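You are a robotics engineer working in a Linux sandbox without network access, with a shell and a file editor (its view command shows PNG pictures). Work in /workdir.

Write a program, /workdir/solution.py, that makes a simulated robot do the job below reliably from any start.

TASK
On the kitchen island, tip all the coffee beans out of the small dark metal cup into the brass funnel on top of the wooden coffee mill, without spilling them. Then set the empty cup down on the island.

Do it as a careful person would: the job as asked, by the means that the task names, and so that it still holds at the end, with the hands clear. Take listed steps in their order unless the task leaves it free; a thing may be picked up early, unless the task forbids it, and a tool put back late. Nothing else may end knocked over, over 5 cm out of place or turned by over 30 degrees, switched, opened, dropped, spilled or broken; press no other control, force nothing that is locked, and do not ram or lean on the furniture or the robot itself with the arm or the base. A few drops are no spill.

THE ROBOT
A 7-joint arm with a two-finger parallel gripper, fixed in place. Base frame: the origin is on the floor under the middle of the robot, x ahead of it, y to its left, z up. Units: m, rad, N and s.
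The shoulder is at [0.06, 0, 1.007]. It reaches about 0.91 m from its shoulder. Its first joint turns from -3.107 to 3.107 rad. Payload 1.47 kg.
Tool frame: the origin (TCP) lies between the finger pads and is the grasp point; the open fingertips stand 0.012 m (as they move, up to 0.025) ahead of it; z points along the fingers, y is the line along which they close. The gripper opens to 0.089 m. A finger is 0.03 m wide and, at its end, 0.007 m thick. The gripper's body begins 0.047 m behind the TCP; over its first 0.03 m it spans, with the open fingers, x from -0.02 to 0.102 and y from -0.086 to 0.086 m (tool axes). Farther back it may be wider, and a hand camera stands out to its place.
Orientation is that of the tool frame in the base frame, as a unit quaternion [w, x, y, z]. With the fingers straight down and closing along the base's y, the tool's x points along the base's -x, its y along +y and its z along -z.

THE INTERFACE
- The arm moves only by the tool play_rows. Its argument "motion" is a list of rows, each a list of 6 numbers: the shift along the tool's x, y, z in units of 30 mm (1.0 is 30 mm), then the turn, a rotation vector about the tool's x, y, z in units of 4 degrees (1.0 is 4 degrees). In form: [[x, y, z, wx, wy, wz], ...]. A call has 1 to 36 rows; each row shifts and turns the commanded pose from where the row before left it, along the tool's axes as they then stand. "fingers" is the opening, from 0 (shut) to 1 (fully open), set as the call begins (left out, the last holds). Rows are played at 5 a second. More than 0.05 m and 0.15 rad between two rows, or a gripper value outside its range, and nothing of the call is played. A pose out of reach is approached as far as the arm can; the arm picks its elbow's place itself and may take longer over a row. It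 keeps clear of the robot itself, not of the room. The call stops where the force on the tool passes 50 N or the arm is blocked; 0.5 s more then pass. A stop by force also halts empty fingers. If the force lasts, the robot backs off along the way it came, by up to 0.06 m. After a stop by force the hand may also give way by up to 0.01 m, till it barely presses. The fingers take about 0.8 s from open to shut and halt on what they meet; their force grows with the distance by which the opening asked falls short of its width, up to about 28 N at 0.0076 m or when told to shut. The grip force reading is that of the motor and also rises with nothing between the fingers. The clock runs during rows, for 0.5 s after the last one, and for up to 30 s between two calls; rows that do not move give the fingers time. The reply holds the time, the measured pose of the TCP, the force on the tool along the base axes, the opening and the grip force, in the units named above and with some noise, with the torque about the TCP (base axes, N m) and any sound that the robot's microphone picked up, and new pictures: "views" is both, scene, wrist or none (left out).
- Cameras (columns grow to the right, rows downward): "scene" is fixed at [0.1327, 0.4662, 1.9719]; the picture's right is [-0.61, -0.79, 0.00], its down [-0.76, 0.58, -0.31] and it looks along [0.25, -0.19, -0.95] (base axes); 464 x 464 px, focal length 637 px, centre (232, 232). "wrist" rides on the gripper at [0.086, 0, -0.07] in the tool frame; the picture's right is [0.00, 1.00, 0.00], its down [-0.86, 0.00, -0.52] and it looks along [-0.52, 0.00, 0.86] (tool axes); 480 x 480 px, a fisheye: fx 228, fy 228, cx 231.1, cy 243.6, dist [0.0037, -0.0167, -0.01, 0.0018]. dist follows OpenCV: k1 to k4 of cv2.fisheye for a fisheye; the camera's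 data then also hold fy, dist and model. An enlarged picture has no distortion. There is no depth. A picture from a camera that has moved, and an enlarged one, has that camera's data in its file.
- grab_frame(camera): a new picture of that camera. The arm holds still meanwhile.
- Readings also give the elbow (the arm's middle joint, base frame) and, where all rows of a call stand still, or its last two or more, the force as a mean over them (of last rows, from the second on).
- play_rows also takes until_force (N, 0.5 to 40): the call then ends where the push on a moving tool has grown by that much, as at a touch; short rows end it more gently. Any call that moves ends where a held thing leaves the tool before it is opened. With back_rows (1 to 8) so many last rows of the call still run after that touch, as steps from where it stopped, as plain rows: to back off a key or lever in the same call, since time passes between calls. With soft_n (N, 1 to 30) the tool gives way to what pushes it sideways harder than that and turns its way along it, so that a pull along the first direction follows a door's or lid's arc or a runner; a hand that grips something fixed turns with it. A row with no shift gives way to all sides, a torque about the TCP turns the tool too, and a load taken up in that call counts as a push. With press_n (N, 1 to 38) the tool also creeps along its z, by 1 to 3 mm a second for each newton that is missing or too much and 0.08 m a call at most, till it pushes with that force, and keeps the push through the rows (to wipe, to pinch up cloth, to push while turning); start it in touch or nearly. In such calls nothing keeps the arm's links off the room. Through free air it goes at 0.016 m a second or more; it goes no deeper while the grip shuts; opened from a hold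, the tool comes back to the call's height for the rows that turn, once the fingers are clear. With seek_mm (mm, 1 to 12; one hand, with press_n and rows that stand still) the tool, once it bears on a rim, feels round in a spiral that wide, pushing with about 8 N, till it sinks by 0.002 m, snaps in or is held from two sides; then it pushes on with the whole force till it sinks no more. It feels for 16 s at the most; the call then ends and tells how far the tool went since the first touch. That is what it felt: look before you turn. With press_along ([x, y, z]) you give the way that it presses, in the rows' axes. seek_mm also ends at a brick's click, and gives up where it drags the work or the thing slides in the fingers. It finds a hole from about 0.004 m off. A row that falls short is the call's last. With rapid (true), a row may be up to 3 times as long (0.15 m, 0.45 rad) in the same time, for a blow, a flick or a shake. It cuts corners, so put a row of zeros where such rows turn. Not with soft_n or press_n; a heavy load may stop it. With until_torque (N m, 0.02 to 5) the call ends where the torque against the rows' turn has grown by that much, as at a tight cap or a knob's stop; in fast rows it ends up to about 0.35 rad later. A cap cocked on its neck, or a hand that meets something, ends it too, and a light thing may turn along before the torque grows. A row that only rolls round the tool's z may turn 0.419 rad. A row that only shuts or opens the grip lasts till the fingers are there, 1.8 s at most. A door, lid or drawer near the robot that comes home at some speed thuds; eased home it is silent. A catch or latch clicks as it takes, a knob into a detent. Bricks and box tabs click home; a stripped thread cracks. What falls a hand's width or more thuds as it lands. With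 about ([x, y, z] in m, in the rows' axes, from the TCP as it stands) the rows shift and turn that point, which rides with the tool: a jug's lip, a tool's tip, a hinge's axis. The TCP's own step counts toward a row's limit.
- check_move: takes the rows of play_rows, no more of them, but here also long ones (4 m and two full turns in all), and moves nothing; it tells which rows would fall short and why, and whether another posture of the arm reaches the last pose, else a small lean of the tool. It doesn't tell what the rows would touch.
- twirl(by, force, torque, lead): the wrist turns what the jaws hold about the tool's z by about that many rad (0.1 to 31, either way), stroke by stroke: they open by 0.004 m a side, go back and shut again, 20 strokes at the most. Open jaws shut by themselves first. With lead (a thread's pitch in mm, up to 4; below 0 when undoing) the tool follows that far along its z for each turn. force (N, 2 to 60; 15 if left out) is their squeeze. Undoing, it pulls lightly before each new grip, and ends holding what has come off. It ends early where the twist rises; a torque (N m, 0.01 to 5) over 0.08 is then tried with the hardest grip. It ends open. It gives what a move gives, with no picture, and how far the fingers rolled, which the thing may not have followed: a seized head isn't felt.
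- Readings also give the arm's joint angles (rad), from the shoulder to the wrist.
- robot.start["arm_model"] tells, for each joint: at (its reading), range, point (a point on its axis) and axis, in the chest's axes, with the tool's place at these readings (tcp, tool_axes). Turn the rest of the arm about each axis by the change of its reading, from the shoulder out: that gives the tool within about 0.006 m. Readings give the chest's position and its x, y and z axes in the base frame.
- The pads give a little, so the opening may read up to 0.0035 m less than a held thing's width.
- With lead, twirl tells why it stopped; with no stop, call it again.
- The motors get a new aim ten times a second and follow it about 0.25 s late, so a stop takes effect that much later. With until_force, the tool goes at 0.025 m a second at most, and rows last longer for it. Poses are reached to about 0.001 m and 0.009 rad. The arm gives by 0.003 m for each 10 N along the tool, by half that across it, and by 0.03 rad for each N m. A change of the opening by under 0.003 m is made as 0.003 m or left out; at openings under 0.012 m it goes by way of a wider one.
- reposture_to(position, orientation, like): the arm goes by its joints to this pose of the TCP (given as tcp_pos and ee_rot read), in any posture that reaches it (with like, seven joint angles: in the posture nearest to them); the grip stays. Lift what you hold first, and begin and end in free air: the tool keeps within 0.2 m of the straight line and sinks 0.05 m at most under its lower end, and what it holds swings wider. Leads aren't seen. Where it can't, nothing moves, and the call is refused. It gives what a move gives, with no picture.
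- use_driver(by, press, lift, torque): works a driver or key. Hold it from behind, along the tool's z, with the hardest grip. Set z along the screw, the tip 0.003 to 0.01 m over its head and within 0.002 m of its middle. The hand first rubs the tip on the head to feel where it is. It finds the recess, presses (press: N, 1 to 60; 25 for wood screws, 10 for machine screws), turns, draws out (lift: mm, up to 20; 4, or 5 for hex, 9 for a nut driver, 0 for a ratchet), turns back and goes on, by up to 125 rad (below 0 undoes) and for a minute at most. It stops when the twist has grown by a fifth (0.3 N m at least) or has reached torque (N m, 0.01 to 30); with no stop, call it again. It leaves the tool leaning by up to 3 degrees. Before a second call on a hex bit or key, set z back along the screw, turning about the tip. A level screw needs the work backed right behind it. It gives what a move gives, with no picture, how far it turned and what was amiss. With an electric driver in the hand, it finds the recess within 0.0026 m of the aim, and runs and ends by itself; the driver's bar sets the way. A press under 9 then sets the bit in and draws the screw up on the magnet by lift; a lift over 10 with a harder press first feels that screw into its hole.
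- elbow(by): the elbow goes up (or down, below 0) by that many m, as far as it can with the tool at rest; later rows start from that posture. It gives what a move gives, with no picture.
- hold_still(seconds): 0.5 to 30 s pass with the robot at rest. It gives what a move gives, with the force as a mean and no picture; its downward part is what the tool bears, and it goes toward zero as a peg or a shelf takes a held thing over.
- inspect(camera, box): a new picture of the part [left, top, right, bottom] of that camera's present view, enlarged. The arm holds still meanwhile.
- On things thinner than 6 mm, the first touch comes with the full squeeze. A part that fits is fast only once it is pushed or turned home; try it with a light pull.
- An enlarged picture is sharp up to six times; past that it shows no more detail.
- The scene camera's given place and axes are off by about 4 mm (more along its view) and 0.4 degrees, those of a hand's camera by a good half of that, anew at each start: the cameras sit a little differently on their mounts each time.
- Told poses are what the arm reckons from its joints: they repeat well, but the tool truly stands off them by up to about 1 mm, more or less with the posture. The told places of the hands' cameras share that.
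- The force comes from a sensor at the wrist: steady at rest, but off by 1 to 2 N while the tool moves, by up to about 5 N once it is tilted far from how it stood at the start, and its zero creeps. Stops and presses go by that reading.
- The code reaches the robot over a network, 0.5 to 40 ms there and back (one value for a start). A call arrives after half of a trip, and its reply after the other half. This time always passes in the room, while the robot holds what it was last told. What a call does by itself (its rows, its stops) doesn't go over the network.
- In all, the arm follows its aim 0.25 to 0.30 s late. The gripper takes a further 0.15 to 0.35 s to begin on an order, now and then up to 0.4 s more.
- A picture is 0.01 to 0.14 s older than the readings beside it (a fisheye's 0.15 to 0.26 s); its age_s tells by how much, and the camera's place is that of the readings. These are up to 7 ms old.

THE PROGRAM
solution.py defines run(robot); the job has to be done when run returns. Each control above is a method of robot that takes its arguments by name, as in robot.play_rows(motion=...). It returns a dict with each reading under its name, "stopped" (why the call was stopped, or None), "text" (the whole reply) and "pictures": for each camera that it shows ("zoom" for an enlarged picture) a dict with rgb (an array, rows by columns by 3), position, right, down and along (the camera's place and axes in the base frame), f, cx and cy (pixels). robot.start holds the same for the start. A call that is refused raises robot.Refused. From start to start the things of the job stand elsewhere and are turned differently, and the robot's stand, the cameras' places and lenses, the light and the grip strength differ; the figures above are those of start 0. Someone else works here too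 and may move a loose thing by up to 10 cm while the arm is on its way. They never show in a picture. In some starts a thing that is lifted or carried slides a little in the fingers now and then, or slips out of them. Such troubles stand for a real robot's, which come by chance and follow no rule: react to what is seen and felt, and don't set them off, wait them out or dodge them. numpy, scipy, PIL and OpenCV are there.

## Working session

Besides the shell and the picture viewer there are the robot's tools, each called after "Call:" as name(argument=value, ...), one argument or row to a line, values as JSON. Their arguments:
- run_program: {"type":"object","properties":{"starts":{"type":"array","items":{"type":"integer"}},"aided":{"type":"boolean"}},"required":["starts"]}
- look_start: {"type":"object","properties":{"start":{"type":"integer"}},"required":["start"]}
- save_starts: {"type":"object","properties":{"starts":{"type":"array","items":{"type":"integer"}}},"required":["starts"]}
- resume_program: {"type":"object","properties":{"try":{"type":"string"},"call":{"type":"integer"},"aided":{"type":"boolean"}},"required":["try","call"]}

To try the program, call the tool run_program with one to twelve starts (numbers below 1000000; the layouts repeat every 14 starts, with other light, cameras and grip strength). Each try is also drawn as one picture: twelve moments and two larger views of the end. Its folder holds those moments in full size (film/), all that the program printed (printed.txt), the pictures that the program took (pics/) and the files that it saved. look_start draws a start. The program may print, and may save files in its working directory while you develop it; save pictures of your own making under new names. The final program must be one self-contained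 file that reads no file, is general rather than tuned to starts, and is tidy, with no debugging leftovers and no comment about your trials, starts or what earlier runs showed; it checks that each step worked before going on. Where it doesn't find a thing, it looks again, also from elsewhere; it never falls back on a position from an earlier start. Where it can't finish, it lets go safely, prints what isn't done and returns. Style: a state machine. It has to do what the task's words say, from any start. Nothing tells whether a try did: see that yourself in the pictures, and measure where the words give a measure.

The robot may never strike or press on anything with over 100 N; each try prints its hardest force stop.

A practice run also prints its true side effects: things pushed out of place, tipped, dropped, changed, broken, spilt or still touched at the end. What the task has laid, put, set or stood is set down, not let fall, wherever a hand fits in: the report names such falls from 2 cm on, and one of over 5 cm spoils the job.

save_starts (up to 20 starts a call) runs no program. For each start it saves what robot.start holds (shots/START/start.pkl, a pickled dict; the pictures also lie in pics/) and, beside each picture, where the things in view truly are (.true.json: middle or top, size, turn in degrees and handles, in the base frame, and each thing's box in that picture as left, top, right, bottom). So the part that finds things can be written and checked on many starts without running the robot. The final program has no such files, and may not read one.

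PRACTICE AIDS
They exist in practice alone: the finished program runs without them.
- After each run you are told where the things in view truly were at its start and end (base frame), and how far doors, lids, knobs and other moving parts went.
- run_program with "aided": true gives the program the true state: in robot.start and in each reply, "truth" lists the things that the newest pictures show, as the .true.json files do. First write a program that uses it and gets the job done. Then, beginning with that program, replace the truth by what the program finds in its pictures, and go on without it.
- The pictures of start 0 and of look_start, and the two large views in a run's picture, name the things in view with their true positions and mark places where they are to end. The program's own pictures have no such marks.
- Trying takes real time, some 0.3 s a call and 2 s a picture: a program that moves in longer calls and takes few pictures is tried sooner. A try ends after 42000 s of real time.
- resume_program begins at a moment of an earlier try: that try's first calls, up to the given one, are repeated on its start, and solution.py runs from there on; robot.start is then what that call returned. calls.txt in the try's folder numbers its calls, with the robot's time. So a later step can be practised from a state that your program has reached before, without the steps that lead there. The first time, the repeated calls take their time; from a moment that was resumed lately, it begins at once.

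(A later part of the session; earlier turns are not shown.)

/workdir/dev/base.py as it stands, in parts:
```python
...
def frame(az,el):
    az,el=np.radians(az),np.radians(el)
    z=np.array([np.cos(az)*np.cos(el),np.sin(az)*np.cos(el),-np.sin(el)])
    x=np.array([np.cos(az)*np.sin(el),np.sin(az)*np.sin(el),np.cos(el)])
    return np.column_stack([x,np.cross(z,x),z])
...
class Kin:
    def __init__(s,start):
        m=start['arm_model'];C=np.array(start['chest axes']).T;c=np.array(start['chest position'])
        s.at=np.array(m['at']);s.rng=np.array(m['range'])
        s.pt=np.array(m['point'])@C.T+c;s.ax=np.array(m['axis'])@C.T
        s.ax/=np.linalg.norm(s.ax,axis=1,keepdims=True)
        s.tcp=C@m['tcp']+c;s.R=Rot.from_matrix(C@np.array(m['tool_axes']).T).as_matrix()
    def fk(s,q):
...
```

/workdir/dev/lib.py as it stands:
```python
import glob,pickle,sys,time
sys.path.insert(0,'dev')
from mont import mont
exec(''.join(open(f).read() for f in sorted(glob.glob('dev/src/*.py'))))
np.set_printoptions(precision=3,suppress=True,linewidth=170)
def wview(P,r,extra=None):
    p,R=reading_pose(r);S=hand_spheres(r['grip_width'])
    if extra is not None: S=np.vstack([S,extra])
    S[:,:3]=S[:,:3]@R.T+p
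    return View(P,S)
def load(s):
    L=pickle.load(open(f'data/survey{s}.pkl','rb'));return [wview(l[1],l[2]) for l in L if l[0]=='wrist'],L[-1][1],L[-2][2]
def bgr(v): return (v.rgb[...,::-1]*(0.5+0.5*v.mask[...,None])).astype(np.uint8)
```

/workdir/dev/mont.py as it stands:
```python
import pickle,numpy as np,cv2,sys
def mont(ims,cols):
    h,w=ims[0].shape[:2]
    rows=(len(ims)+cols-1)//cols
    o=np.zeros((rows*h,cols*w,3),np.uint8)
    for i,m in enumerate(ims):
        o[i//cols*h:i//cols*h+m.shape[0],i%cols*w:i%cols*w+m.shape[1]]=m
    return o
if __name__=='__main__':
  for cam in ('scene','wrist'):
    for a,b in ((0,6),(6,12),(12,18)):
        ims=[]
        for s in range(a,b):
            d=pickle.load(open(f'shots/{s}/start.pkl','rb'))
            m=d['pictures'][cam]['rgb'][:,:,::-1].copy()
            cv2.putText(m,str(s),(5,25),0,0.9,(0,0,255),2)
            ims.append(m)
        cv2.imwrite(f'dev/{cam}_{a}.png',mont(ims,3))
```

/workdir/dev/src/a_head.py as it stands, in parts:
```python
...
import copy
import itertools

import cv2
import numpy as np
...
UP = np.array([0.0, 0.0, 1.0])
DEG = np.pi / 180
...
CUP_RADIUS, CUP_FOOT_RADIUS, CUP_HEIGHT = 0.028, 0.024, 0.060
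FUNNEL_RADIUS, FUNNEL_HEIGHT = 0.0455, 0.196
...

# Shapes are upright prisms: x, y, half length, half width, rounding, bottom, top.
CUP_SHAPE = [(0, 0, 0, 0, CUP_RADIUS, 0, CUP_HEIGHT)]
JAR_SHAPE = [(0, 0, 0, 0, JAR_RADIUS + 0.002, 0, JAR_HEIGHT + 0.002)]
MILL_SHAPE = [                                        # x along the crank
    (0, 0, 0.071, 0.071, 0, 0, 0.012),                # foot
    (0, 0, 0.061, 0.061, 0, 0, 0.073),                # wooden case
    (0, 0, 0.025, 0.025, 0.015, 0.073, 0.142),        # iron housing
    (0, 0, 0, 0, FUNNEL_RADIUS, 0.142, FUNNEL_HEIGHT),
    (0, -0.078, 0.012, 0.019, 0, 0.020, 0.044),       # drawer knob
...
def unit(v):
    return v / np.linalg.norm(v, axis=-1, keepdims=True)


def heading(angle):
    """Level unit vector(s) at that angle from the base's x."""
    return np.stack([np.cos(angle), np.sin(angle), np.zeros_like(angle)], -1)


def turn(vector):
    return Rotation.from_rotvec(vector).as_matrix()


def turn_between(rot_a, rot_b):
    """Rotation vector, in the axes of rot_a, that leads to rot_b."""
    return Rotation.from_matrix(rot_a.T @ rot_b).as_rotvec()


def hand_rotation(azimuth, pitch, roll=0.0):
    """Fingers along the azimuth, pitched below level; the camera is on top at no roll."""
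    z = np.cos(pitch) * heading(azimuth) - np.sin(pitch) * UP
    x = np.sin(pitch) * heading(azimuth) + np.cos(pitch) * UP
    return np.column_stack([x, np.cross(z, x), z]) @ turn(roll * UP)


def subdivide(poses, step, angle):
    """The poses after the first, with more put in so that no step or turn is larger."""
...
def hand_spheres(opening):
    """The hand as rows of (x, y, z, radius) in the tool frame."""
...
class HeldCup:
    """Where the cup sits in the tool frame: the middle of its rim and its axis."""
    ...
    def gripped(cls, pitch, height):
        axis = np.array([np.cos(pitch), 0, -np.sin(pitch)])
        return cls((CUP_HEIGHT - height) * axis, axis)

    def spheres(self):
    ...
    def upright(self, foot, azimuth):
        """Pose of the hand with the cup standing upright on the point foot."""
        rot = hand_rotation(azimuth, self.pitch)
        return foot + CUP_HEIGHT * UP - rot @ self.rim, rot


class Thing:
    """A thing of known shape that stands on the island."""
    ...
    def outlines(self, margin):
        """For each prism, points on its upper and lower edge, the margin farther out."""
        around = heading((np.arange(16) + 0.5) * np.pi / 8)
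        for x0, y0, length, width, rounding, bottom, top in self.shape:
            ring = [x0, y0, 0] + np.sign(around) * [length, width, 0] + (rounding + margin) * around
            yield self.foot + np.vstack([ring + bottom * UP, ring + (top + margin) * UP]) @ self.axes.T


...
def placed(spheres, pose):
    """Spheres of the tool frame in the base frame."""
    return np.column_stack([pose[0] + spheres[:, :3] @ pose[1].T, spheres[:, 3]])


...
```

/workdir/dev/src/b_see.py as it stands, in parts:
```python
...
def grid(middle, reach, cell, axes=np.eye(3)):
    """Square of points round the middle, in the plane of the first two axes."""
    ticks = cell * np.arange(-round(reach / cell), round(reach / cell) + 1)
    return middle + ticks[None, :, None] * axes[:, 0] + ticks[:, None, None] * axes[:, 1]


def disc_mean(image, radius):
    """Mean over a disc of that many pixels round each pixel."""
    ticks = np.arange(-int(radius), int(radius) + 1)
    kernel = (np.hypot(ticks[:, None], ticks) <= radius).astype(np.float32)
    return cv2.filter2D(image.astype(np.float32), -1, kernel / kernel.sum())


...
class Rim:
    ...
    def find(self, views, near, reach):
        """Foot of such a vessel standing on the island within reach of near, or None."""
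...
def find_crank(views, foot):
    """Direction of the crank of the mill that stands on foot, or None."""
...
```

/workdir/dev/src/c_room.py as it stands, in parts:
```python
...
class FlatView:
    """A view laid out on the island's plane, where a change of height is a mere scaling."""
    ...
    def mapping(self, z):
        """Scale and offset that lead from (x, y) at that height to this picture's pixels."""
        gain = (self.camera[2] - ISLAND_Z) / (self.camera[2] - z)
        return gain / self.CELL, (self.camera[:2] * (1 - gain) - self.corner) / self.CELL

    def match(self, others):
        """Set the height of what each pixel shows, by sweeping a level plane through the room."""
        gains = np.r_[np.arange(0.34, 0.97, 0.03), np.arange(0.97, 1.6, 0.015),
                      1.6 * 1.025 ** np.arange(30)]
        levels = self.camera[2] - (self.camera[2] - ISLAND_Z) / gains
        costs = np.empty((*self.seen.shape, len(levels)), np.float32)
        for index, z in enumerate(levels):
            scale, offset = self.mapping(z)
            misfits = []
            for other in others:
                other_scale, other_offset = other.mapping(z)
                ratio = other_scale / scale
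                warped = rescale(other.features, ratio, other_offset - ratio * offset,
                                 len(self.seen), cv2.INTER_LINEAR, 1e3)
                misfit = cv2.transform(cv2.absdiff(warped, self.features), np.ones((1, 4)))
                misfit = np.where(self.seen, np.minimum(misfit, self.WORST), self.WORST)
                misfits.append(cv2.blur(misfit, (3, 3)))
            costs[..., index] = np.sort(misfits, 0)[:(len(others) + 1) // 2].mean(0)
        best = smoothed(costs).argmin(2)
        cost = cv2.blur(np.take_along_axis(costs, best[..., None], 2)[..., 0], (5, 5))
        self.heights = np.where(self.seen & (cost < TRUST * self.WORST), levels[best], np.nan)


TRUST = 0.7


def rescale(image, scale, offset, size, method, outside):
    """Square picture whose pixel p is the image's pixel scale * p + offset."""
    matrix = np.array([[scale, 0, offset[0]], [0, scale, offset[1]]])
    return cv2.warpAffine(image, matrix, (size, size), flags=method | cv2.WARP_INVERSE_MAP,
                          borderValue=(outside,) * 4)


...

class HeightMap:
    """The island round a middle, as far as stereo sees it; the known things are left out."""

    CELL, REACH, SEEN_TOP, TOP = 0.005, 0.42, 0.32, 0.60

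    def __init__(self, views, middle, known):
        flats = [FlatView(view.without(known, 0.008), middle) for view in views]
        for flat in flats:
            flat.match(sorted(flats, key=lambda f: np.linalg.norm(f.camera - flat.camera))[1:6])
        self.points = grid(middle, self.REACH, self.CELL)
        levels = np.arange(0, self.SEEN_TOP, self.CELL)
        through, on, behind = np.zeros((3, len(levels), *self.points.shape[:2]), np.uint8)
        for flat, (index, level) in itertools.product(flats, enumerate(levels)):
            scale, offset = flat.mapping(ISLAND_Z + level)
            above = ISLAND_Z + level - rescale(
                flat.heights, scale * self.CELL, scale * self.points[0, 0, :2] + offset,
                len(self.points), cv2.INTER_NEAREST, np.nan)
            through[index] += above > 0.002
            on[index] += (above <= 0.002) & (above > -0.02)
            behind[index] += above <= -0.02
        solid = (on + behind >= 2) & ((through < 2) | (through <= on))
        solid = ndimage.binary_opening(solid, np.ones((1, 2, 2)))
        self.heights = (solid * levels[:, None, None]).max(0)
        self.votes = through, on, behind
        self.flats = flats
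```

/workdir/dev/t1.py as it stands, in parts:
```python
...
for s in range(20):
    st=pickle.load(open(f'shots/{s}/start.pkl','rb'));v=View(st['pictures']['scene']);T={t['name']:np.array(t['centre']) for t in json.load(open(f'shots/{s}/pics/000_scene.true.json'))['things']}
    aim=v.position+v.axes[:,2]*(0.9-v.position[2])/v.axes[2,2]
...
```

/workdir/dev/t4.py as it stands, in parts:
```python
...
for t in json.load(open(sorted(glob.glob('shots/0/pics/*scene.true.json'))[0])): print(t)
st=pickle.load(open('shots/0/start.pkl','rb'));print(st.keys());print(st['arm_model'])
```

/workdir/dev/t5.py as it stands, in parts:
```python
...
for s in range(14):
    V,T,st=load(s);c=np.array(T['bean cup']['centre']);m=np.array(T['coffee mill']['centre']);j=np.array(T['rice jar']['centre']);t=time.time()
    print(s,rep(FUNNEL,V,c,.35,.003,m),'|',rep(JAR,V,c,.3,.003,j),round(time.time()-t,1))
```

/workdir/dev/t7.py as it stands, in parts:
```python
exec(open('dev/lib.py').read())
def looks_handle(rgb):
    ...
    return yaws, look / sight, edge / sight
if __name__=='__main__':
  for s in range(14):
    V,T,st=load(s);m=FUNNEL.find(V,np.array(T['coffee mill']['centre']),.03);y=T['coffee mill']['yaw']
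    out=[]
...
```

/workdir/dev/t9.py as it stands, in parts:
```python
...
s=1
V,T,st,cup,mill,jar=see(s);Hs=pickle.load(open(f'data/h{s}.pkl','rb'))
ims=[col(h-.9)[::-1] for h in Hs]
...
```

View /workdir/dev/m.png

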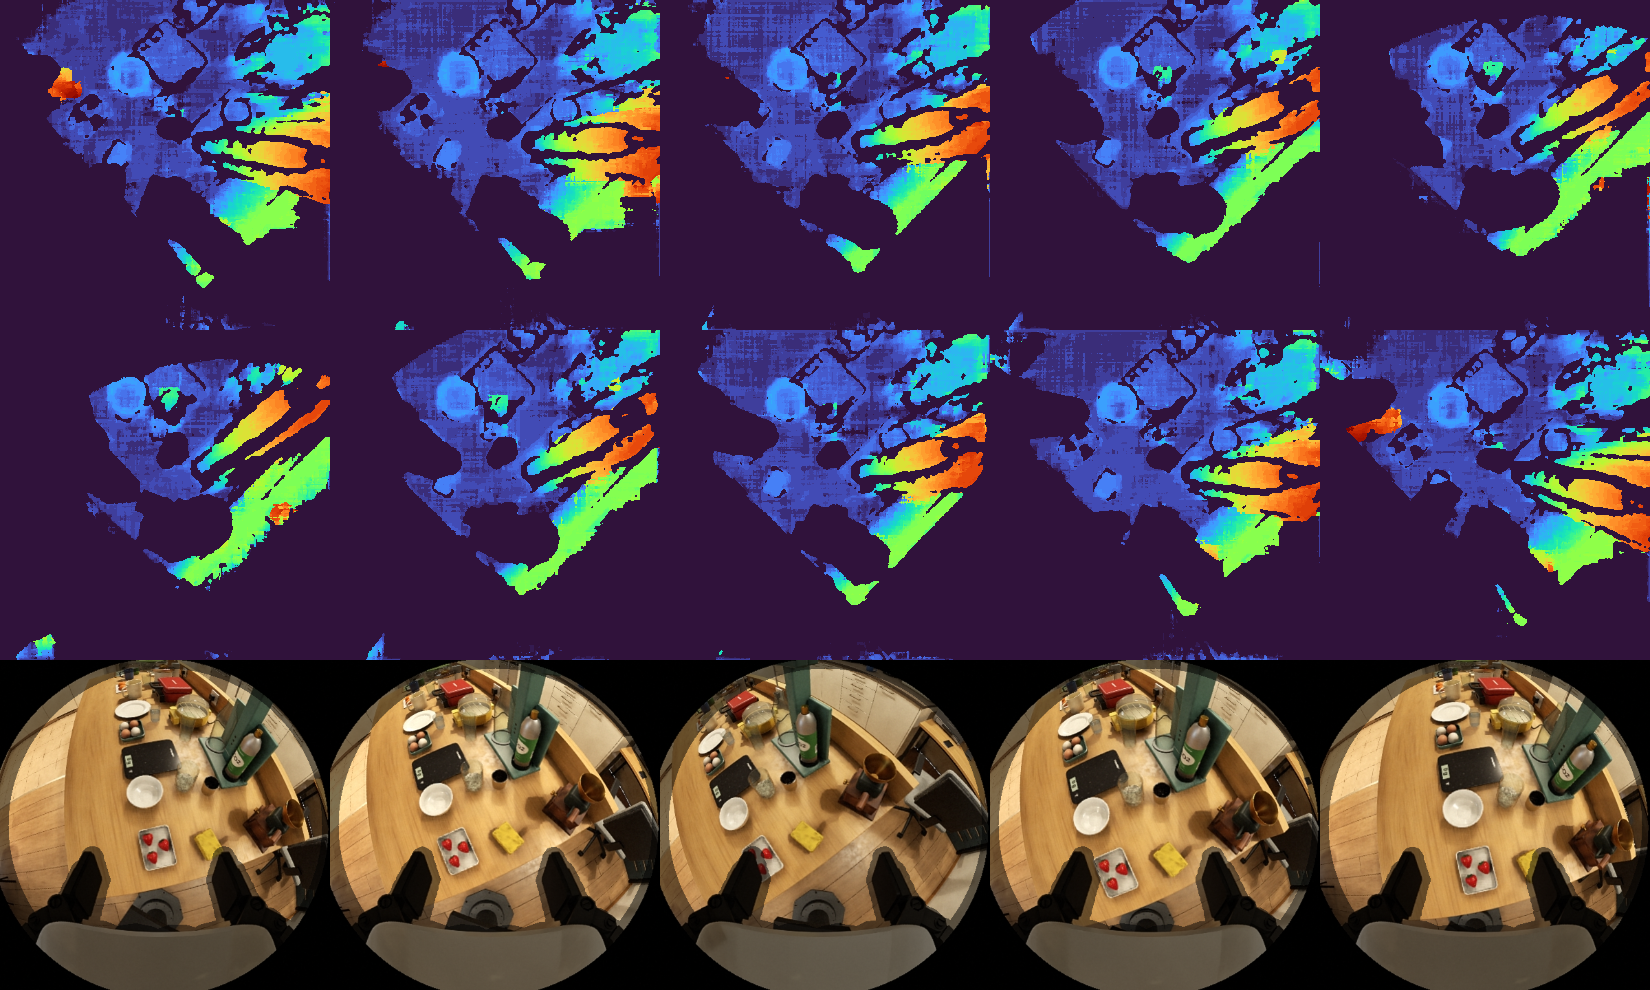

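```bash
cd /workdir; python3 - <<'E'
b=open('dev/src/c_room.py').read()
b=b.replace("cost < TRUST * self.WORST","cost < 0.7 * self.WORST").replace("TRUST = 0.7\n\n\n","")
b=b[:b.index('class HeightMap')]+'''def stereo(views, middle):
    """The views laid flat, each matched against its five nearest neighbours."""
    flats = [FlatView(view, middle) for view in views]
    for flat in flats:
        flat.match(sorted(flats, key=lambda f: np.linalg.norm(f.camera - flat.camera))[1:6])
    return flats


class HeightMap:
    """What stands on the island round a middle, by the votes of matched views."""

    CELL, REACH = 0.005, 0.45
    SEEN_TOP, TALL, TOP = 0.32, 0.285, 0.55    # what is seen to be tall may reach the top

    def __init__(self, flats, middle):
        self.points = grid(middle, self.REACH, self.CELL)
        levels = np.arange(0, self.SEEN_TOP, self.CELL)
        through, on, behind = np.zeros((3, len(levels), *self.points.shape[:2]), np.uint8)
        level_with_island = 0
        for flat, (index, level) in itertools.product(flats, enumerate(levels)):
            scale, offset = flat.mapping(ISLAND_Z + level)
            above = ISLAND_Z + level - rescale(
                flat.heights, scale * self.CELL, scale * self.points[0, 0, :2] + offset,
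                len(self.points), cv2.INTER_NEAREST, np.nan)
            through[index] += above > 0.002
            on[index] += (above <= 0.002) & (above > -0.02)
            behind[index] += above <= -0.02
            if index == 0:
                level_with_island += np.abs(above) < 0.012
        solid = (on + behind >= 3) & ((through < 2) | (through <= on))
        solid = ndimage.binary_opening(solid, np.ones((1, 2, 2)))
        self.heights = (solid * levels[:, None, None]).max(0)
        self.heights[self.heights > self.TALL] = self.TOP
        self.heights[self.heights < 0.012] = 0
        self.bare = (level_with_island >= 3) & (self.heights == 0)
        levels = np.arange(0, self.TOP + 0.1, self.CELL)
        empty = (levels[:, None, None] > self.heights) | (self.heights == 0)
        self.field = self.CELL * (ndimage.distance_transform_edt(empty) - 0.5).astype(np.float32)

    def distance(self, points):
        cells = np.moveaxis((points - self.points[0, 0]) / self.CELL, -1, 0)[::-1]
        return ndimage.map_coordinates(self.field, cells, order=1, cval=1.0)

    def bare_places(self, radius):
        """Points of the island with nothing but bare top within the radius."""
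        return self.points[::4, ::4][disc_mean(self.bare, radius / self.CELL)[::4, ::4] > 0.97]


class Room:
    """All that the arm has to keep clear of."""

    def __init__(self, height_map, things):
        self.height_map, self.things = height_map, things

    def clearance(self, spheres):
        """Gap of each sphere. The island's height is known so well that it needs less of one."""
        points = spheres[..., :3]
        gap = np.minimum(self.height_map.distance(points), points[..., 2] - ISLAND_Z + 0.012)
        for thing in self.things:
            near = np.linalg.norm(points - thing.foot - 0.1 * UP, axis=-1) < 0.25
            gap[near] = np.minimum(gap[near], thing.distance(points[near]))
        return gap - spheres[..., 3]
'''
open('dev/src/c_room.py','w').write(b)
E
cat > dev/t8.py <<'E'
exec(open('dev/lib.py').read())
def col(z,lo=-0.02,hi=0.32):
    return cv2.applyColorMap(np.clip((np.nan_to_num(z,nan=-1)-lo)/(hi-lo)*255,0,255).astype(np.uint8),cv2.COLORMAP_TURBO)
def see(s):
    V,T,st=load(s);c=CUP.find(V,np.array(T['bean cup']['centre']),.03);m=FUNNEL.find(V,np.array(T['coffee mill']['centre']),.03);y=find_crank(V,m);j=JAR.find(V,c,.3)
    return V,T,st,Thing(CUP_SHAPE,c),Thing(MILL_SHAPE,m,y),Thing(JAR_SHAPE,j)
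if __name__=='__main__':
  ims=[]
  for s in range(14):
    V,T,st,cup,mill,jar=see(s);mid=(cup.foot+mill.foot)/2
    F=[FlatView(v,mid) for v in V]
    for f,h in zip(F,pickle.load(open(f'data/h{s}.pkl','rb'))): f.heights=h
    H=HeightMap(F,mid)
    pickle.dump(dict(H=H.__dict__,cup=cup.foot,mill=(mill.foot,mill.yaw),jar=jar.foot,start={k:v for k,v in st.items() if k!='pictures'},T=T),open(f'data/room{s}.pkl','wb'))
    c=col(H.heights);c[H.bare]=(90,90,90)
    im=cv2.resize(c,None,fx=2,fy=2,interpolation=cv2.INTER_NEAREST)
    for p in H.bare_places(.04): cv2.circle(im,tuple((((p[:2]-H.points[0,0,:2])/H.CELL+.5)*2).astype(int).tolist()),1,(0,255,0),-1)
    for th in (cup,mill,jar):
        for o in th.outlines(0):
            cv2.polylines(im,[(((o[:16,:2]-H.points[0,0,:2])/H.CELL+.5)*2).astype(np.int32)],True,(255,255,255),1)
    ims+=[im[::-1].copy()]
  cv2.imwrite('dev/m.png',mont(ims,5))
E
python3 dev/t8.py
```

```text
(no output)
```

View /workdir/dev/m.png

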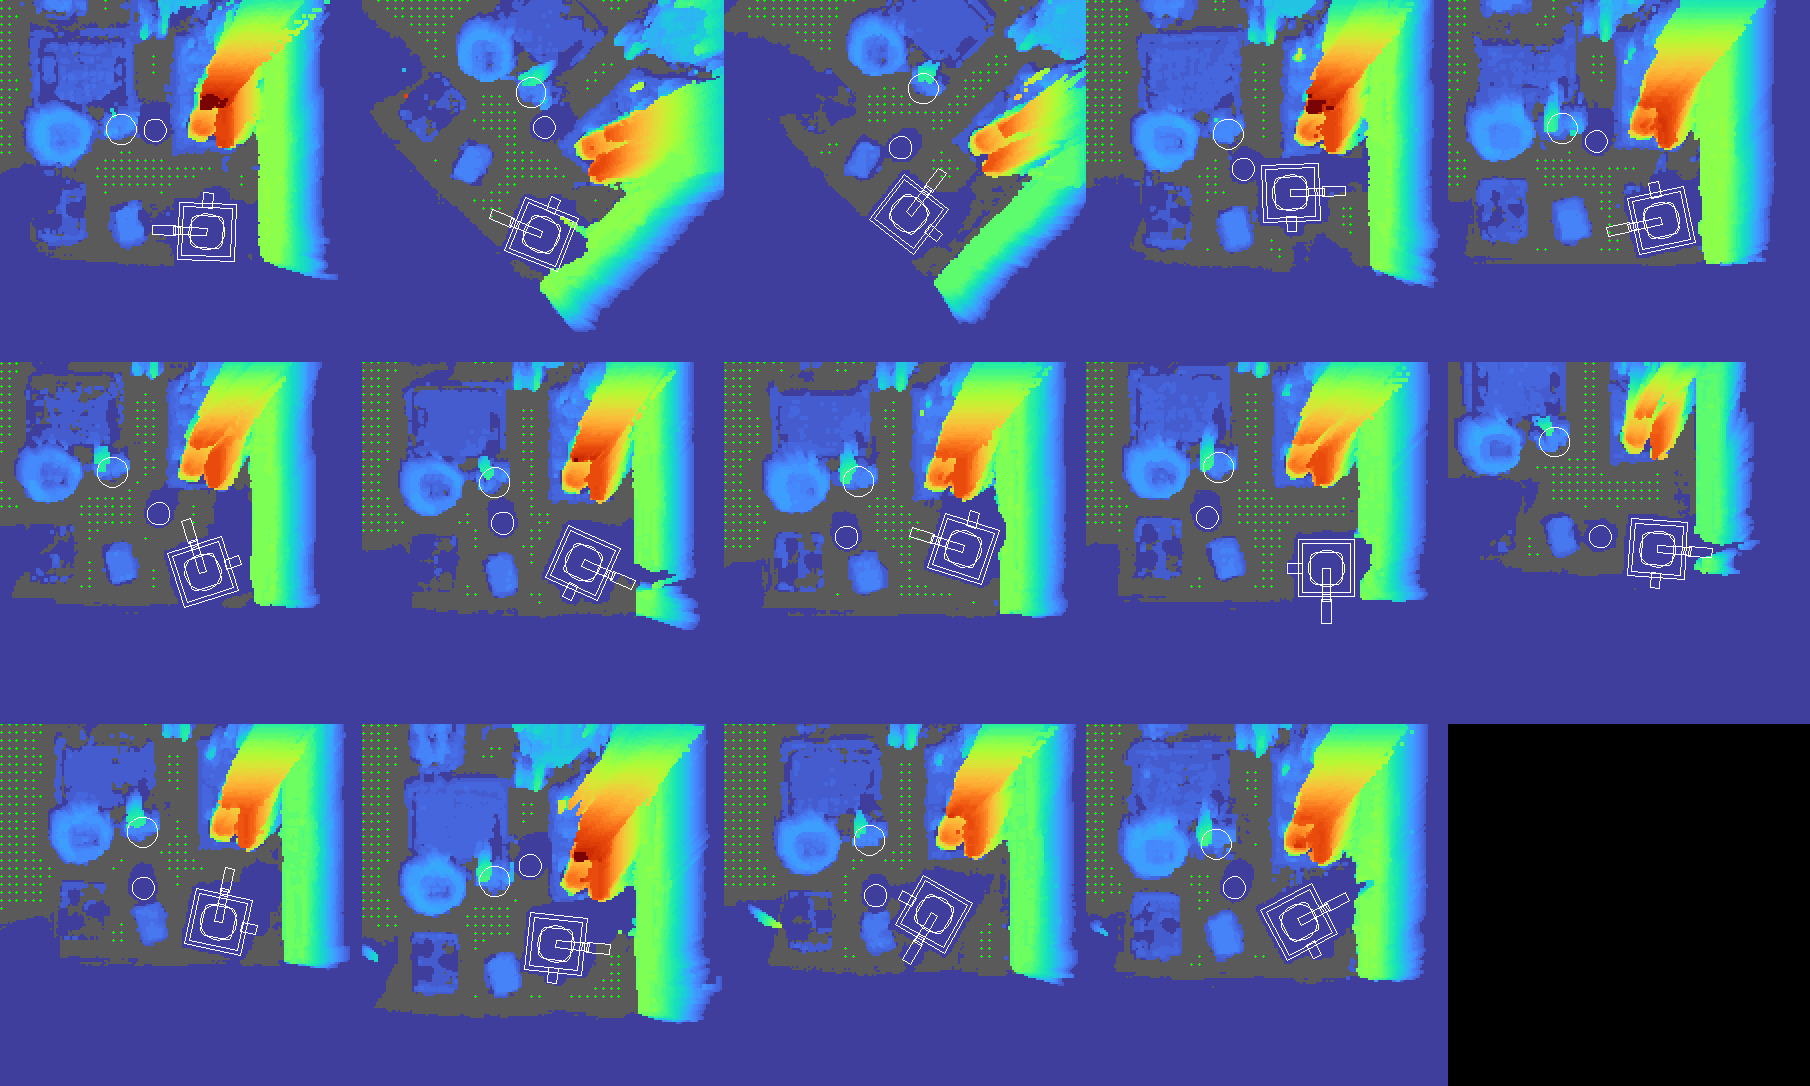

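```bash
cd /workdir; python3 - <<'E'
b=open('dev/src/c_room.py').read()
b=b.replace("    SEEN_TOP, TALL, TOP = 0.32, 0.285, 0.55    # what is seen to be tall may reach the top\n","    SEEN_TOP, TALL, TOP = 0.33, 0.22, 0.55    # a tall thing not seen to end may reach the top\n")
b=b.replace("np.ones((1, 2, 2)))","np.ones((1, 3, 3)))")
b=b.replace("        self.heights[self.heights > self.TALL] = self.TOP\n","""        ends = ((through >= 3) & (levels[:, None, None] > self.heights + 0.01)).any(0)
        self.heights[(self.heights > self.TALL) & ~ends] = self.TOP
""")
open('dev/src/c_room.py','w').write(b)
E
cat > dev/src/d_plan.py <<'E'


# ---------------------------------------------------------------------------- planning

class Kinematics:
    """Model of the arm. Joint angles come in batches, one set to a row."""

    def __init__(self, start):
        model = start["arm_model"]
        axes, origin = np.array(start["chest axes"]), np.array(start["chest position"])
        self.at, self.range = np.array(model["at"]), np.array(model["range"])
        self.points = np.array(model["point"]) @ axes + origin
        self.axes = unit(np.array(model["axis"]) @ axes)
        self.cross = np.cross(np.eye(3), self.axes[:, None])
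        self.tcp = np.array(model["tcp"]) @ axes + origin
        self.tool = Rotation.from_matrix((np.array(model["tool_axes"]) @ axes).T).as_matrix()
        self.shoulder = self.points[0]

    def bearing(self, point):
        """Azimuth of a point as seen from the shoulder."""
        return np.arctan2(point[1] - self.shoulder[1], point[0] - self.shoulder[0])

    def forward(self, joints):
        """The tool's position and rotation, and a point and the axis of each joint."""
        change = (joints - self.at)[..., None, None]
        turns = np.eye(3) + np.sin(change) * self.cross + (1 - np.cos(change)) * (
            self.cross @ self.cross)
        rot, shift = np.eye(3), np.zeros((len(joints), 3))
        points, axes = np.empty((2, len(joints), 7, 3))
        for i in range(7):
            points[:, i], axes[:, i] = rot @ self.points[i] + shift, rot @ self.axes[i]
            rot = rot @ turns[:, i]
            shift = points[:, i] - rot @ self.points[i]
        return rot @ self.tcp + shift, rot @ self.tool, points, axes

    def pose(self, joints):
        position, rot, _, _ = self.forward(np.array([joints], float))
        return position[0], rot[0]

    def step(self, joints, position, rot):
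        """Joint angles that reach nearby poses with the least motion, and the error left."""
        for _ in range(3):
            tcp, tool, points, axes = self.forward(joints)
            error = np.hstack([position - tcp,
                               Rotation.from_matrix(rot @ tool.swapaxes(1, 2)).as_rotvec()])
            columns = np.dstack([np.cross(axes, tcp[:, None] - points), axes])
            damped = columns.swapaxes(1, 2) @ columns + 1e-4 * np.eye(6)
            joints = joints + (columns @ np.linalg.solve(damped, error[..., None]))[..., 0]
        return joints, np.linalg.norm(error, axis=1)

    def link_spheres(self, joints):
        """Upper arm, elbow, forearm and wrist as (x, y, z, radius) in the base frame."""
        _, _, points, axes = self.forward(joints)
        elbow, wrist = points[:, 3], points[:, 4]
        middles = [wrist - back * axes[:, 4] for back in np.linspace(0, 0.33, 7)]
        middles += [elbow, (elbow + self.shoulder) / 2]
        radii = [0.062, 0.058, 0.055, 0.055, 0.055, 0.06, 0.065, 0.085, 0.08]
        return np.dstack([np.stack(middles, 1), np.tile(radii, (len(joints), 1))])

    def strain(self, joints):
        """How awkward each posture is; infinite near a joint's stop or with the arm stretched."""
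        twist = ((joints[:, [2, 4, 6]] / [1.2, 1.8, 2.2]) ** 4).sum(1)
        stretch = ((0.85 - joints[:, 3]) / 0.2).clip(0) ** 2
        spare = np.minimum(joints - self.range[:, 0], self.range[:, 1] - joints).min(1)
        return np.where((spare > 0.15) & (joints[:, 3] > 0.5), twist + stretch, np.inf)


class Grasp(NamedTuple):
    """How the hand stands at a cup on the island, which it comes to and leaves from above."""

    foot: np.ndarray
    cup: HeldCup
    azimuth: float
    opening: float

    def pose(self, height=0.0):
        return self.cup.upright(self.foot + height * UP, self.azimuth)

    def path(self):
        return [self.pose(CARRY_HEIGHT)] + subdivide([self.pose(CARRY_HEIGHT), self.pose()], 0.015, 1)


class Pour(NamedTuple):
    """How the hand rolls over while the cup's lip stays over the funnel."""

    foot: np.ndarray
    cup: HeldCup
    azimuth: float
    sideways: float    # angle round the rim from its far side to the lip, once beans run
    lift: float

    def pose(self, tilt):
        around = np.sign(self.sideways) * np.interp(
            tilt / DEG, [0, 85, 125], [80 * DEG, abs(self.sideways), 0.7 * abs(self.sideways)])
        outward = hand_rotation(0.0, self.cup.pitch).T @ heading(around)
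        up = np.cos(tilt) * self.cup.axis - np.sin(tilt) * outward
        rot = hand_rotation(self.azimuth, np.arcsin(-up[2]), np.arctan2(-up[1], up[0]))
        flow = rot @ (np.cos(tilt) * outward + np.sin(tilt) * self.cup.axis)
        tilts = [0, 30, 60, 75, 90, 105, 125, 140]
        height = np.interp(tilt / DEG, tilts, [88, 75, 42, 29, 20, 16, 18, 26]) / 1000
        ahead = np.interp(tilt / DEG, tilts, [-18, -18, -18, -18, -16, -13, -6, 0]) / 1000
        lip = self.foot + (FUNNEL_HEIGHT + height + self.lift) * UP + ahead * flow
        return lip - rot @ (self.cup.rim + CUP_RADIUS * outward), rot

    def path(self, first=0.0, last=POUR_TILT, step=7 * DEG):
        count = int(np.ceil(abs(last - first) / step))
        return [self.pose(tilt) for tilt in np.linspace(first, last, count + 1)]


class Planner:
    """Rates paths of the hand by their gap to the room and by the arm's posture on them."""

    LEAST_GAP = 0.003

    def __init__(self, kinematics, room, joints):
        self.kinematics, self.room, self.joints = kinematics, room, joints

    def trace(self, paths, spheres):
        """Gap and strain at each pose. The arm is taken to come straight to a path's start."""
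        length = max(len(path) for path in paths)
        padded = [path + path[-1:] * (length - len(path)) for path in paths]
        positions = np.array([[pose[0] for pose in path] for path in padded])
        rots = np.array([[pose[1] for pose in path] for path in padded])
        joints = np.tile(self.joints, (len(paths), 1))
        position, rot = self.kinematics.pose(self.joints)
        vectors = turn_between(rot, rots[:, 0])
        for share in np.linspace(0.1, 1, 10):
            joints, _ = self.kinematics.step(
                joints, position + share * (positions[:, 0] - position), rot @ turn(share * vectors))
        gaps, strains = np.empty((2, len(paths), length))
        for i in range(length):
            before = joints
            joints, error = self.kinematics.step(joints, positions[:, i], rots[:, i])
            hand = placed(spheres, (positions[:, i], rots[:, i]))
            links = self.kinematics.link_spheres(joints)
            gaps[:, i] = np.minimum(self.room.clearance(hand).min(1),
                                    self.room.clearance(links).min(1) - 0.01)
            hurry = (np.abs(joints - before).max(1) / 0.35) ** 4
            strains[:, i] = np.where(error < 0.003, self.kinematics.strain(joints) + hurry, np.inf)
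        return gaps, strains

    def costs(self, paths, spheres):
        gaps, strains = self.trace(paths, spheres)
        danger = np.where(gaps > self.LEAST_GAP, np.exp(-gaps.clip(0) / 0.008), np.inf)
        return 10 * danger.max(1) + 2 * danger.mean(1) + strains.max(1)

    def grasps(self, foot, cup):
        """Ways to stand at a cup on that spot, as (cost, grasp), the best first."""
        rated = []
        for opening, extra in ((0.086, 0.0), (0.072, 0.7)):
            offsets = np.arange(-75, 76, 7.5) * DEG
            grasps = [Grasp(foot, cup, self.kinematics.bearing(foot) + offset, opening)
                      for offset in offsets]
            spheres = np.vstack([hand_spheres(opening), cup.spheres()[:12]])
            costs = self.costs([grasp.path() for grasp in grasps], spheres)
            rated += zip(costs + extra + 0.5 * offsets ** 2, grasps)
        return ranked(rated)

    def pours(self, foot, cup):
        """Ways to pour into the funnel of a mill on that spot, as (cost, pour), the best first."""
        choices = list(itertools.product(np.arange(-60, 61, 12) * DEG,
                                         np.array([-45, -32, 32, 45]) * DEG, (0.0, 0.006)))
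        pours = [Pour(foot, cup, self.kinematics.bearing(foot) + offset, sideways, lift)
                 for offset, sideways, lift in choices]
        costs = self.costs([pour.path() for pour in pours], carrying(cup))
        extras = [0.5 * offset ** 2 + 200 * lift for offset, _, lift in choices]
        return ranked(zip(costs + extras, pours))

    def routes(self, start, goal, spheres):
        """Ways from one pose to another through one point between, as (cost, path)."""
        middle = (start[0] + goal[0]) / 2
        rot = start[1] @ turn(turn_between(start[1], goal[1]) / 2)
        shifts = np.array(list(itertools.product(*[np.linspace(-0.12, 0.12, 5)] * 2, (0, 0.05))))
        paths = [subdivide([start, (middle + shift, rot), goal], 0.02, 6 * DEG) for shift in shifts]
        return ranked(zip(self.costs(paths, spheres) + 3 * np.linalg.norm(shifts, axis=1), paths))


def ranked(rated):
    return sorted((pair for pair in rated if np.isfinite(pair[0])), key=lambda pair: pair[0])


def carrying(cup):
    """Spheres of the hand with the cup in it."""
    return np.vstack([hand_spheres(CUP_GRIP_WIDTH), cup.spheres()])
E
python3 - <<'E'
a=open('/workdir/dev/src/a_head.py').read()
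a=a.replace("import itertools\n","import itertools\nfrom typing import NamedTuple\n")
a=a.replace("""    return np.column_stack([pose[0] + spheres[:, :3] @ pose[1].T, spheres[:, 3]])""","""    position, rot = pose
    middles = position[..., None, :] + spheres[:, :3] @ rot.swapaxes(-1, -2)
    return np.concatenate([middles, np.broadcast_to(spheres[:, 3:], middles[..., :1].shape)], -1)""").replace('"""Spheres of the tool frame in the base frame."""','"""Spheres of the tool frame in the base frame, for a pose or a batch of poses."""')
a=a.replace("# Shapes are upright","""# How the job is done.
GRIP_HEIGHT, CUP_GRIP_WIDTH = 0.040, 0.055
CARRY_HEIGHT = FUNNEL_HEIGHT + 0.035                  # of the cup's foot
POUR_TILT = 125 * DEG

# Shapes are upright""")
open('/workdir/dev/src/a_head.py','w').write(a)
E
python3 dev/t8.py
cat > dev/t10.py <<'E'
exec(open('dev/lib.py').read())
def room(s):
    D=pickle.load(open(f'data/room{s}.pkl','rb'));H=HeightMap.__new__(HeightMap);H.__dict__.update(D['H'])
    K=Kinematics(D['start']);mill=Thing(MILL_SHAPE,*D['mill']);R=Room(H,[mill,Thing(JAR_SHAPE,D['jar'])])
    psi=K.bearing(.6*D['cup']+.4*mill.foot)
    return D,K,mill,R,Planner(K,R,np.array([psi,-0.6,0,1.95,0,1.0,0]))
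if __name__=='__main__':
  for s in map(int,sys.argv[1:]):
    D,K,mill,R,P=room(s);print('start',s);t=time.time()
    for e in (35,42,49,56):
        cup=HeldCup.gripped(e*DEG,GRIP_HEIGHT);G=P.grasps(D['cup'],cup);Q=P.pours(mill.foot,cup);o='  e%d '%e
        if G:
            c,g=G[0];gap,st=P.trace([g.path()],hand_spheres(g.opening));o+='grasp n%2d c%5.2f az%+4.0f op%.3f gap%.3f st%.2f'%(len(G),c,(g.azimuth-K.bearing(g.foot))/DEG,g.opening,gap.min(),st.max())
        if Q:
            c,g=Q[0];gap,st=P.trace([g.path()],carrying(cup));o+=' | pour n%2d c%5.2f az%+4.0f side%+3.0f lift%.3f gap%.3f@%d st%.2f@%d'%(len(Q),c,(g.azimuth-K.bearing(g.foot))/DEG,g.sideways/DEG,g.lift,gap.min(),gap.argmin()*7,st.max(),st.argmax()*7)
        print(o)
    print('   t',round(time.time()-t,1))
E
python3 dev/t10.py 0 1 2 3 4 5 6 7 8 9 10 11 12 13
```

```text
start 0
  e35  | pour n40 c 3.36 az +36 side-32 lift0.006 gap0.016@91 st0.46@126
  e42  | pour n32 c 3.54 az +48 side-32 lift0.006 gap0.016@91 st0.52@126
  e49  | pour n30 c 3.64 az +48 side-32 lift0.006 gap0.017@91 st0.71@126
  e56  | pour n27 c 3.94 az -60 side+32 lift0.000 gap0.011@77 st0.72@126
   t 1.6
start 1
  e35 grasp n 2 c 7.44 az +30 op0.072 gap0.005 st1.11 | pour n41 c 3.60 az -36 side+32 lift0.006 gap0.016@91 st0.70@126
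  e42 grasp n 7 c 4.67 az +45 op0.072 gap0.010 st0.61 | pour n40 c 3.81 az -48 side+32 lift0.006 gap0.016@91 st0.79@126
  e49 grasp n 9 c 3.65 az +52 op0.072 gap0.013 st0.42 | pour n40 c 3.92 az -48 side+32 lift0.006 gap0.017@91 st0.99@126
  e56 grasp n 7 c 3.96 az +52 op0.072 gap0.012 st0.52 | pour n40 c 4.25 az -60 side+32 lift0.000 gap0.011@77 st1.03@126
   t 1.7
start 2
  e35 grasp n22 c 3.96 az  +0 op0.086 gap0.008 st0.00 | pour n46 c 3.39 az +36 side-32 lift0.006 gap0.016@91 st0.49@126
  e42 grasp n24 c 1.90 az -38 op0.086 gap0.024 st1.17 | pour n45 c 3.54 az -48 side+32 lift0.006 gap0.016@91 st0.52@126
  e49 grasp n28 c 1.05 az -30 op0.086 gap0.025 st0.44 | pour n44 c 3.64 az -48 side+32 lift0.006 gap0.017@91 st0.71@126
  e56 grasp n32 c 0.74 az -30 op0.086 gap0.025 st0.15 | pour n41 c 3.96 az -48 side+32 lift0.000 gap0.011@77 st0.94@126
   t 1.7
start 3
  e35 grasp n10 c 6.32 az -22 op0.072 gap0.010 st2.29 | pour n46 c 3.40 az +36 side-32 lift0.006 gap0.016@91 st0.50@126
  e42 grasp n 9 c 6.03 az -30 op0.072 gap0.008 st1.38 | pour n44 c 3.55 az -48 side+32 lift0.006 gap0.016@91 st0.53@126
  e49 grasp n 8 c 4.35 az -22 op0.072 gap0.010 st0.37 | pour n42 c 3.65 az -48 side+32 lift0.006 gap0.017@91 st0.72@126
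  e56 grasp n 8 c 3.97 az -22 op0.072 gap0.010 st0.08 | pour n41 c 3.98 az -48 side+32 lift0.000 gap0.011@77 st0.96@126
   t 1.8
start 4
  e35  | pour n36 c 3.74 az -48 side+32 lift0.006 gap0.016@91 st0.69@126
  e42  | pour n34 c 3.82 az -48 side+32 lift0.006 gap0.016@91 st0.80@126
  e49 grasp n 3 c 7.03 az +37 op0.086 gap0.004 st0.21 | pour n34 c 3.98 az -48 side+32 lift0.006 gap0.016@126 st0.99@126
  e56 grasp n 3 c 6.39 az +37 op0.072 gap0.007 st1.03 | pour n34 c 4.26 az -60 side+32 lift0.000 gap0.011@77 st1.04@126
   t 1.7
start 5
  e35 grasp n22 c 2.55 az -30 op0.086 gap0.020 st1.48 | pour n46 c 3.53 az -36 side+32 lift0.006 gap0.016@91 st0.63@126
  e42 grasp n24 c 1.82 az -30 op0.086 gap0.020 st0.77 | pour n48 c 3.72 az -48 side+32 lift0.006 gap0.016@91 st0.70@126
  e49 grasp n24 c 1.30 az -30 op0.086 gap0.020 st0.33 | pour n41 c 3.83 az -48 side+32 lift0.006 gap0.017@91 st0.90@126
  e56 grasp n24 c 1.00 az -30 op0.086 gap0.022 st0.12 | pour n34 c 4.19 az -48 side+32 lift0.000 gap0.011@126 st1.16@126
   t 1.7
start 6
  e35 grasp n32 c 2.57 az  +0 op0.086 gap0.011 st0.00 | pour n46 c 3.47 az +36 side-32 lift0.006 gap0.016@91 st0.57@126
  e42 grasp n30 c 0.57 az  +0 op0.086 gap0.023 st0.00 | pour n44 c 3.61 az -48 side+32 lift0.006 gap0.016@91 st0.60@126
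  e49 grasp n34 c 0.17 az  +0 op0.086 gap0.033 st0.00 | pour n42 c 3.73 az -48 side+32 lift0.006 gap0.017@91 st0.80@126
  e56 grasp n36 c 0.17 az  +0 op0.086 gap0.033 st0.00 | pour n39 c 4.06 az -48 side+32 lift0.000 gap0.011@77 st1.05@126
   t 1.7
start 7
  e35 grasp n40 c 1.66 az  +0 op0.086 gap0.015 st0.00 | pour n36 c 3.87 az +36 side-32 lift0.006 gap0.016@91 st0.96@126
  e42 grasp n42 c 1.75 az  +0 op0.086 gap0.014 st0.00 | pour n33 c 3.98 az +36 side-32 lift0.006 gap0.016@91 st1.12@126
  e49 grasp n42 c 1.73 az +60 op0.086 gap0.024 st0.70 | pour n32 c 4.15 az +48 side-32 lift0.006 gap0.017@91 st1.22@126
  e56 grasp n42 c 1.57 az +52 op0.086 gap0.020 st0.36 | pour n28 c 4.49 az +48 side-32 lift0.000 gap0.011@126 st1.46@126
   t 1.7
start 8
  e35 grasp n42 c 0.81 az  +0 op0.086 gap0.020 st0.00 | pour n33 c 3.60 az -36 side+32 lift0.006 gap0.016@91 st0.70@126
  e42 grasp n42 c 0.66 az  +0 op0.086 gap0.022 st0.00 | pour n32 c 3.80 az -48 side+32 lift0.006 gap0.016@91 st0.78@126
  e49 grasp n42 c 0.54 az  +0 op0.086 gap0.023 st0.00 | pour n30 c 3.91 az -48 side+32 lift0.006 gap0.017@91 st0.98@126
  e56 grasp n42 c 0.52 az  +0 op0.086 gap0.024 st0.00 | pour n27 c 4.23 az -60 side+32 lift0.000 gap0.011@77 st1.02@126
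   t 1.7
start 9
  e35 grasp n30 c 0.88 az  -7 op0.086 gap0.022 st0.22 | pour n46 c 3.42 az +36 side-32 lift0.006 gap0.016@91 st0.52@126
  e42 grasp n31 c 0.47 az  -7 op0.086 gap0.026 st0.06 | pour n46 c 3.57 az -48 side+32 lift0.006 gap0.016@91 st0.55@126
  e49 grasp n36 c 0.33 az -15 op0.086 gap0.030 st0.06 | pour n43 c 3.67 az -48 side+32 lift0.006 gap0.017@91 st0.74@126
  e56 grasp n42 c 0.24 az -15 op0.086 gap0.032 st0.01 | pour n42 c 4.00 az -48 side+32 lift0.000 gap0.011@77 st0.98@126
   t 1.8
start 10
  e35 grasp n22 c 1.22 az  +0 op0.086 gap0.017 st0.00 | pour n46 c 3.47 az +36 side-32 lift0.006 gap0.016@91 st0.56@126
  e42 grasp n24 c 0.93 az  +0 op0.086 gap0.019 st0.00 | pour n46 c 3.61 az -48 side+32 lift0.006 gap0.016@91 st0.60@126
  e49 grasp n26 c 0.54 az +15 op0.086 gap0.029 st0.24 | pour n44 c 3.73 az -48 side+32 lift0.006 gap0.017@91 st0.79@126
  e56 grasp n29 c 0.32 az +15 op0.086 gap0.029 st0.03 | pour n43 c 4.06 az -48 side+32 lift0.000 gap0.011@77 st1.04@126
   t 1.8
start 11
  e35  | pour n47 c 3.56 az -36 side+32 lift0.006 gap0.016@91 st0.66@126
  e42  | pour n41 c 3.76 az -48 side+32 lift0.006 gap0.016@91 st0.75@126
  e49  | pour n39 c 3.87 az -48 side+32 lift0.006 gap0.017@91 st0.94@126
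  e56  | pour n36 c 4.22 az -48 side+32 lift0.000 gap0.011@77 st1.20@126
   t 1.7
start 12
  e35 grasp n 8 c 6.09 az  +0 op0.086 gap0.004 st0.00 | pour n40 c 3.48 az -36 side+32 lift0.006 gap0.016@91 st0.57@126
  e42 grasp n 8 c 5.87 az  -8 op0.072 gap0.010 st2.24 | pour n43 c 3.63 az -48 side+32 lift0.006 gap0.016@91 st0.62@126
  e49 grasp n12 c 4.10 az  -8 op0.072 gap0.010 st0.39 | pour n40 c 3.75 az -48 side+32 lift0.006 gap0.017@91 st0.81@126
  e56 grasp n16 c 3.76 az  -8 op0.072 gap0.010 st0.00 | pour n40 c 4.08 az -48 side+32 lift0.000 gap0.011@77 st1.07@126
   t 1.7
start 13
  e35 grasp n23 c 2.68 az -30 op0.086 gap0.018 st1.47 | pour n46 c 3.62 az -36 side+32 lift0.006 gap0.016@91 st0.71@126
  e42 grasp n28 c 1.05 az  +0 op0.086 gap0.018 st0.00 | pour n48 c 3.83 az -36 side+32 lift0.006 gap0.016@91 st0.97@126
  e49 grasp n28 c 0.29 az  -8 op0.086 gap0.030 st0.02 | pour n47 c 3.94 az -48 side+32 lift0.006 gap0.017@91 st1.01@126
  e56 grasp n30 c 0.25 az  -8 op0.086 gap0.031 st0.00 | pour n46 c 4.28 az -60 side+32 lift0.000 gap0.011@77 st1.06@126
   t 1.7
```

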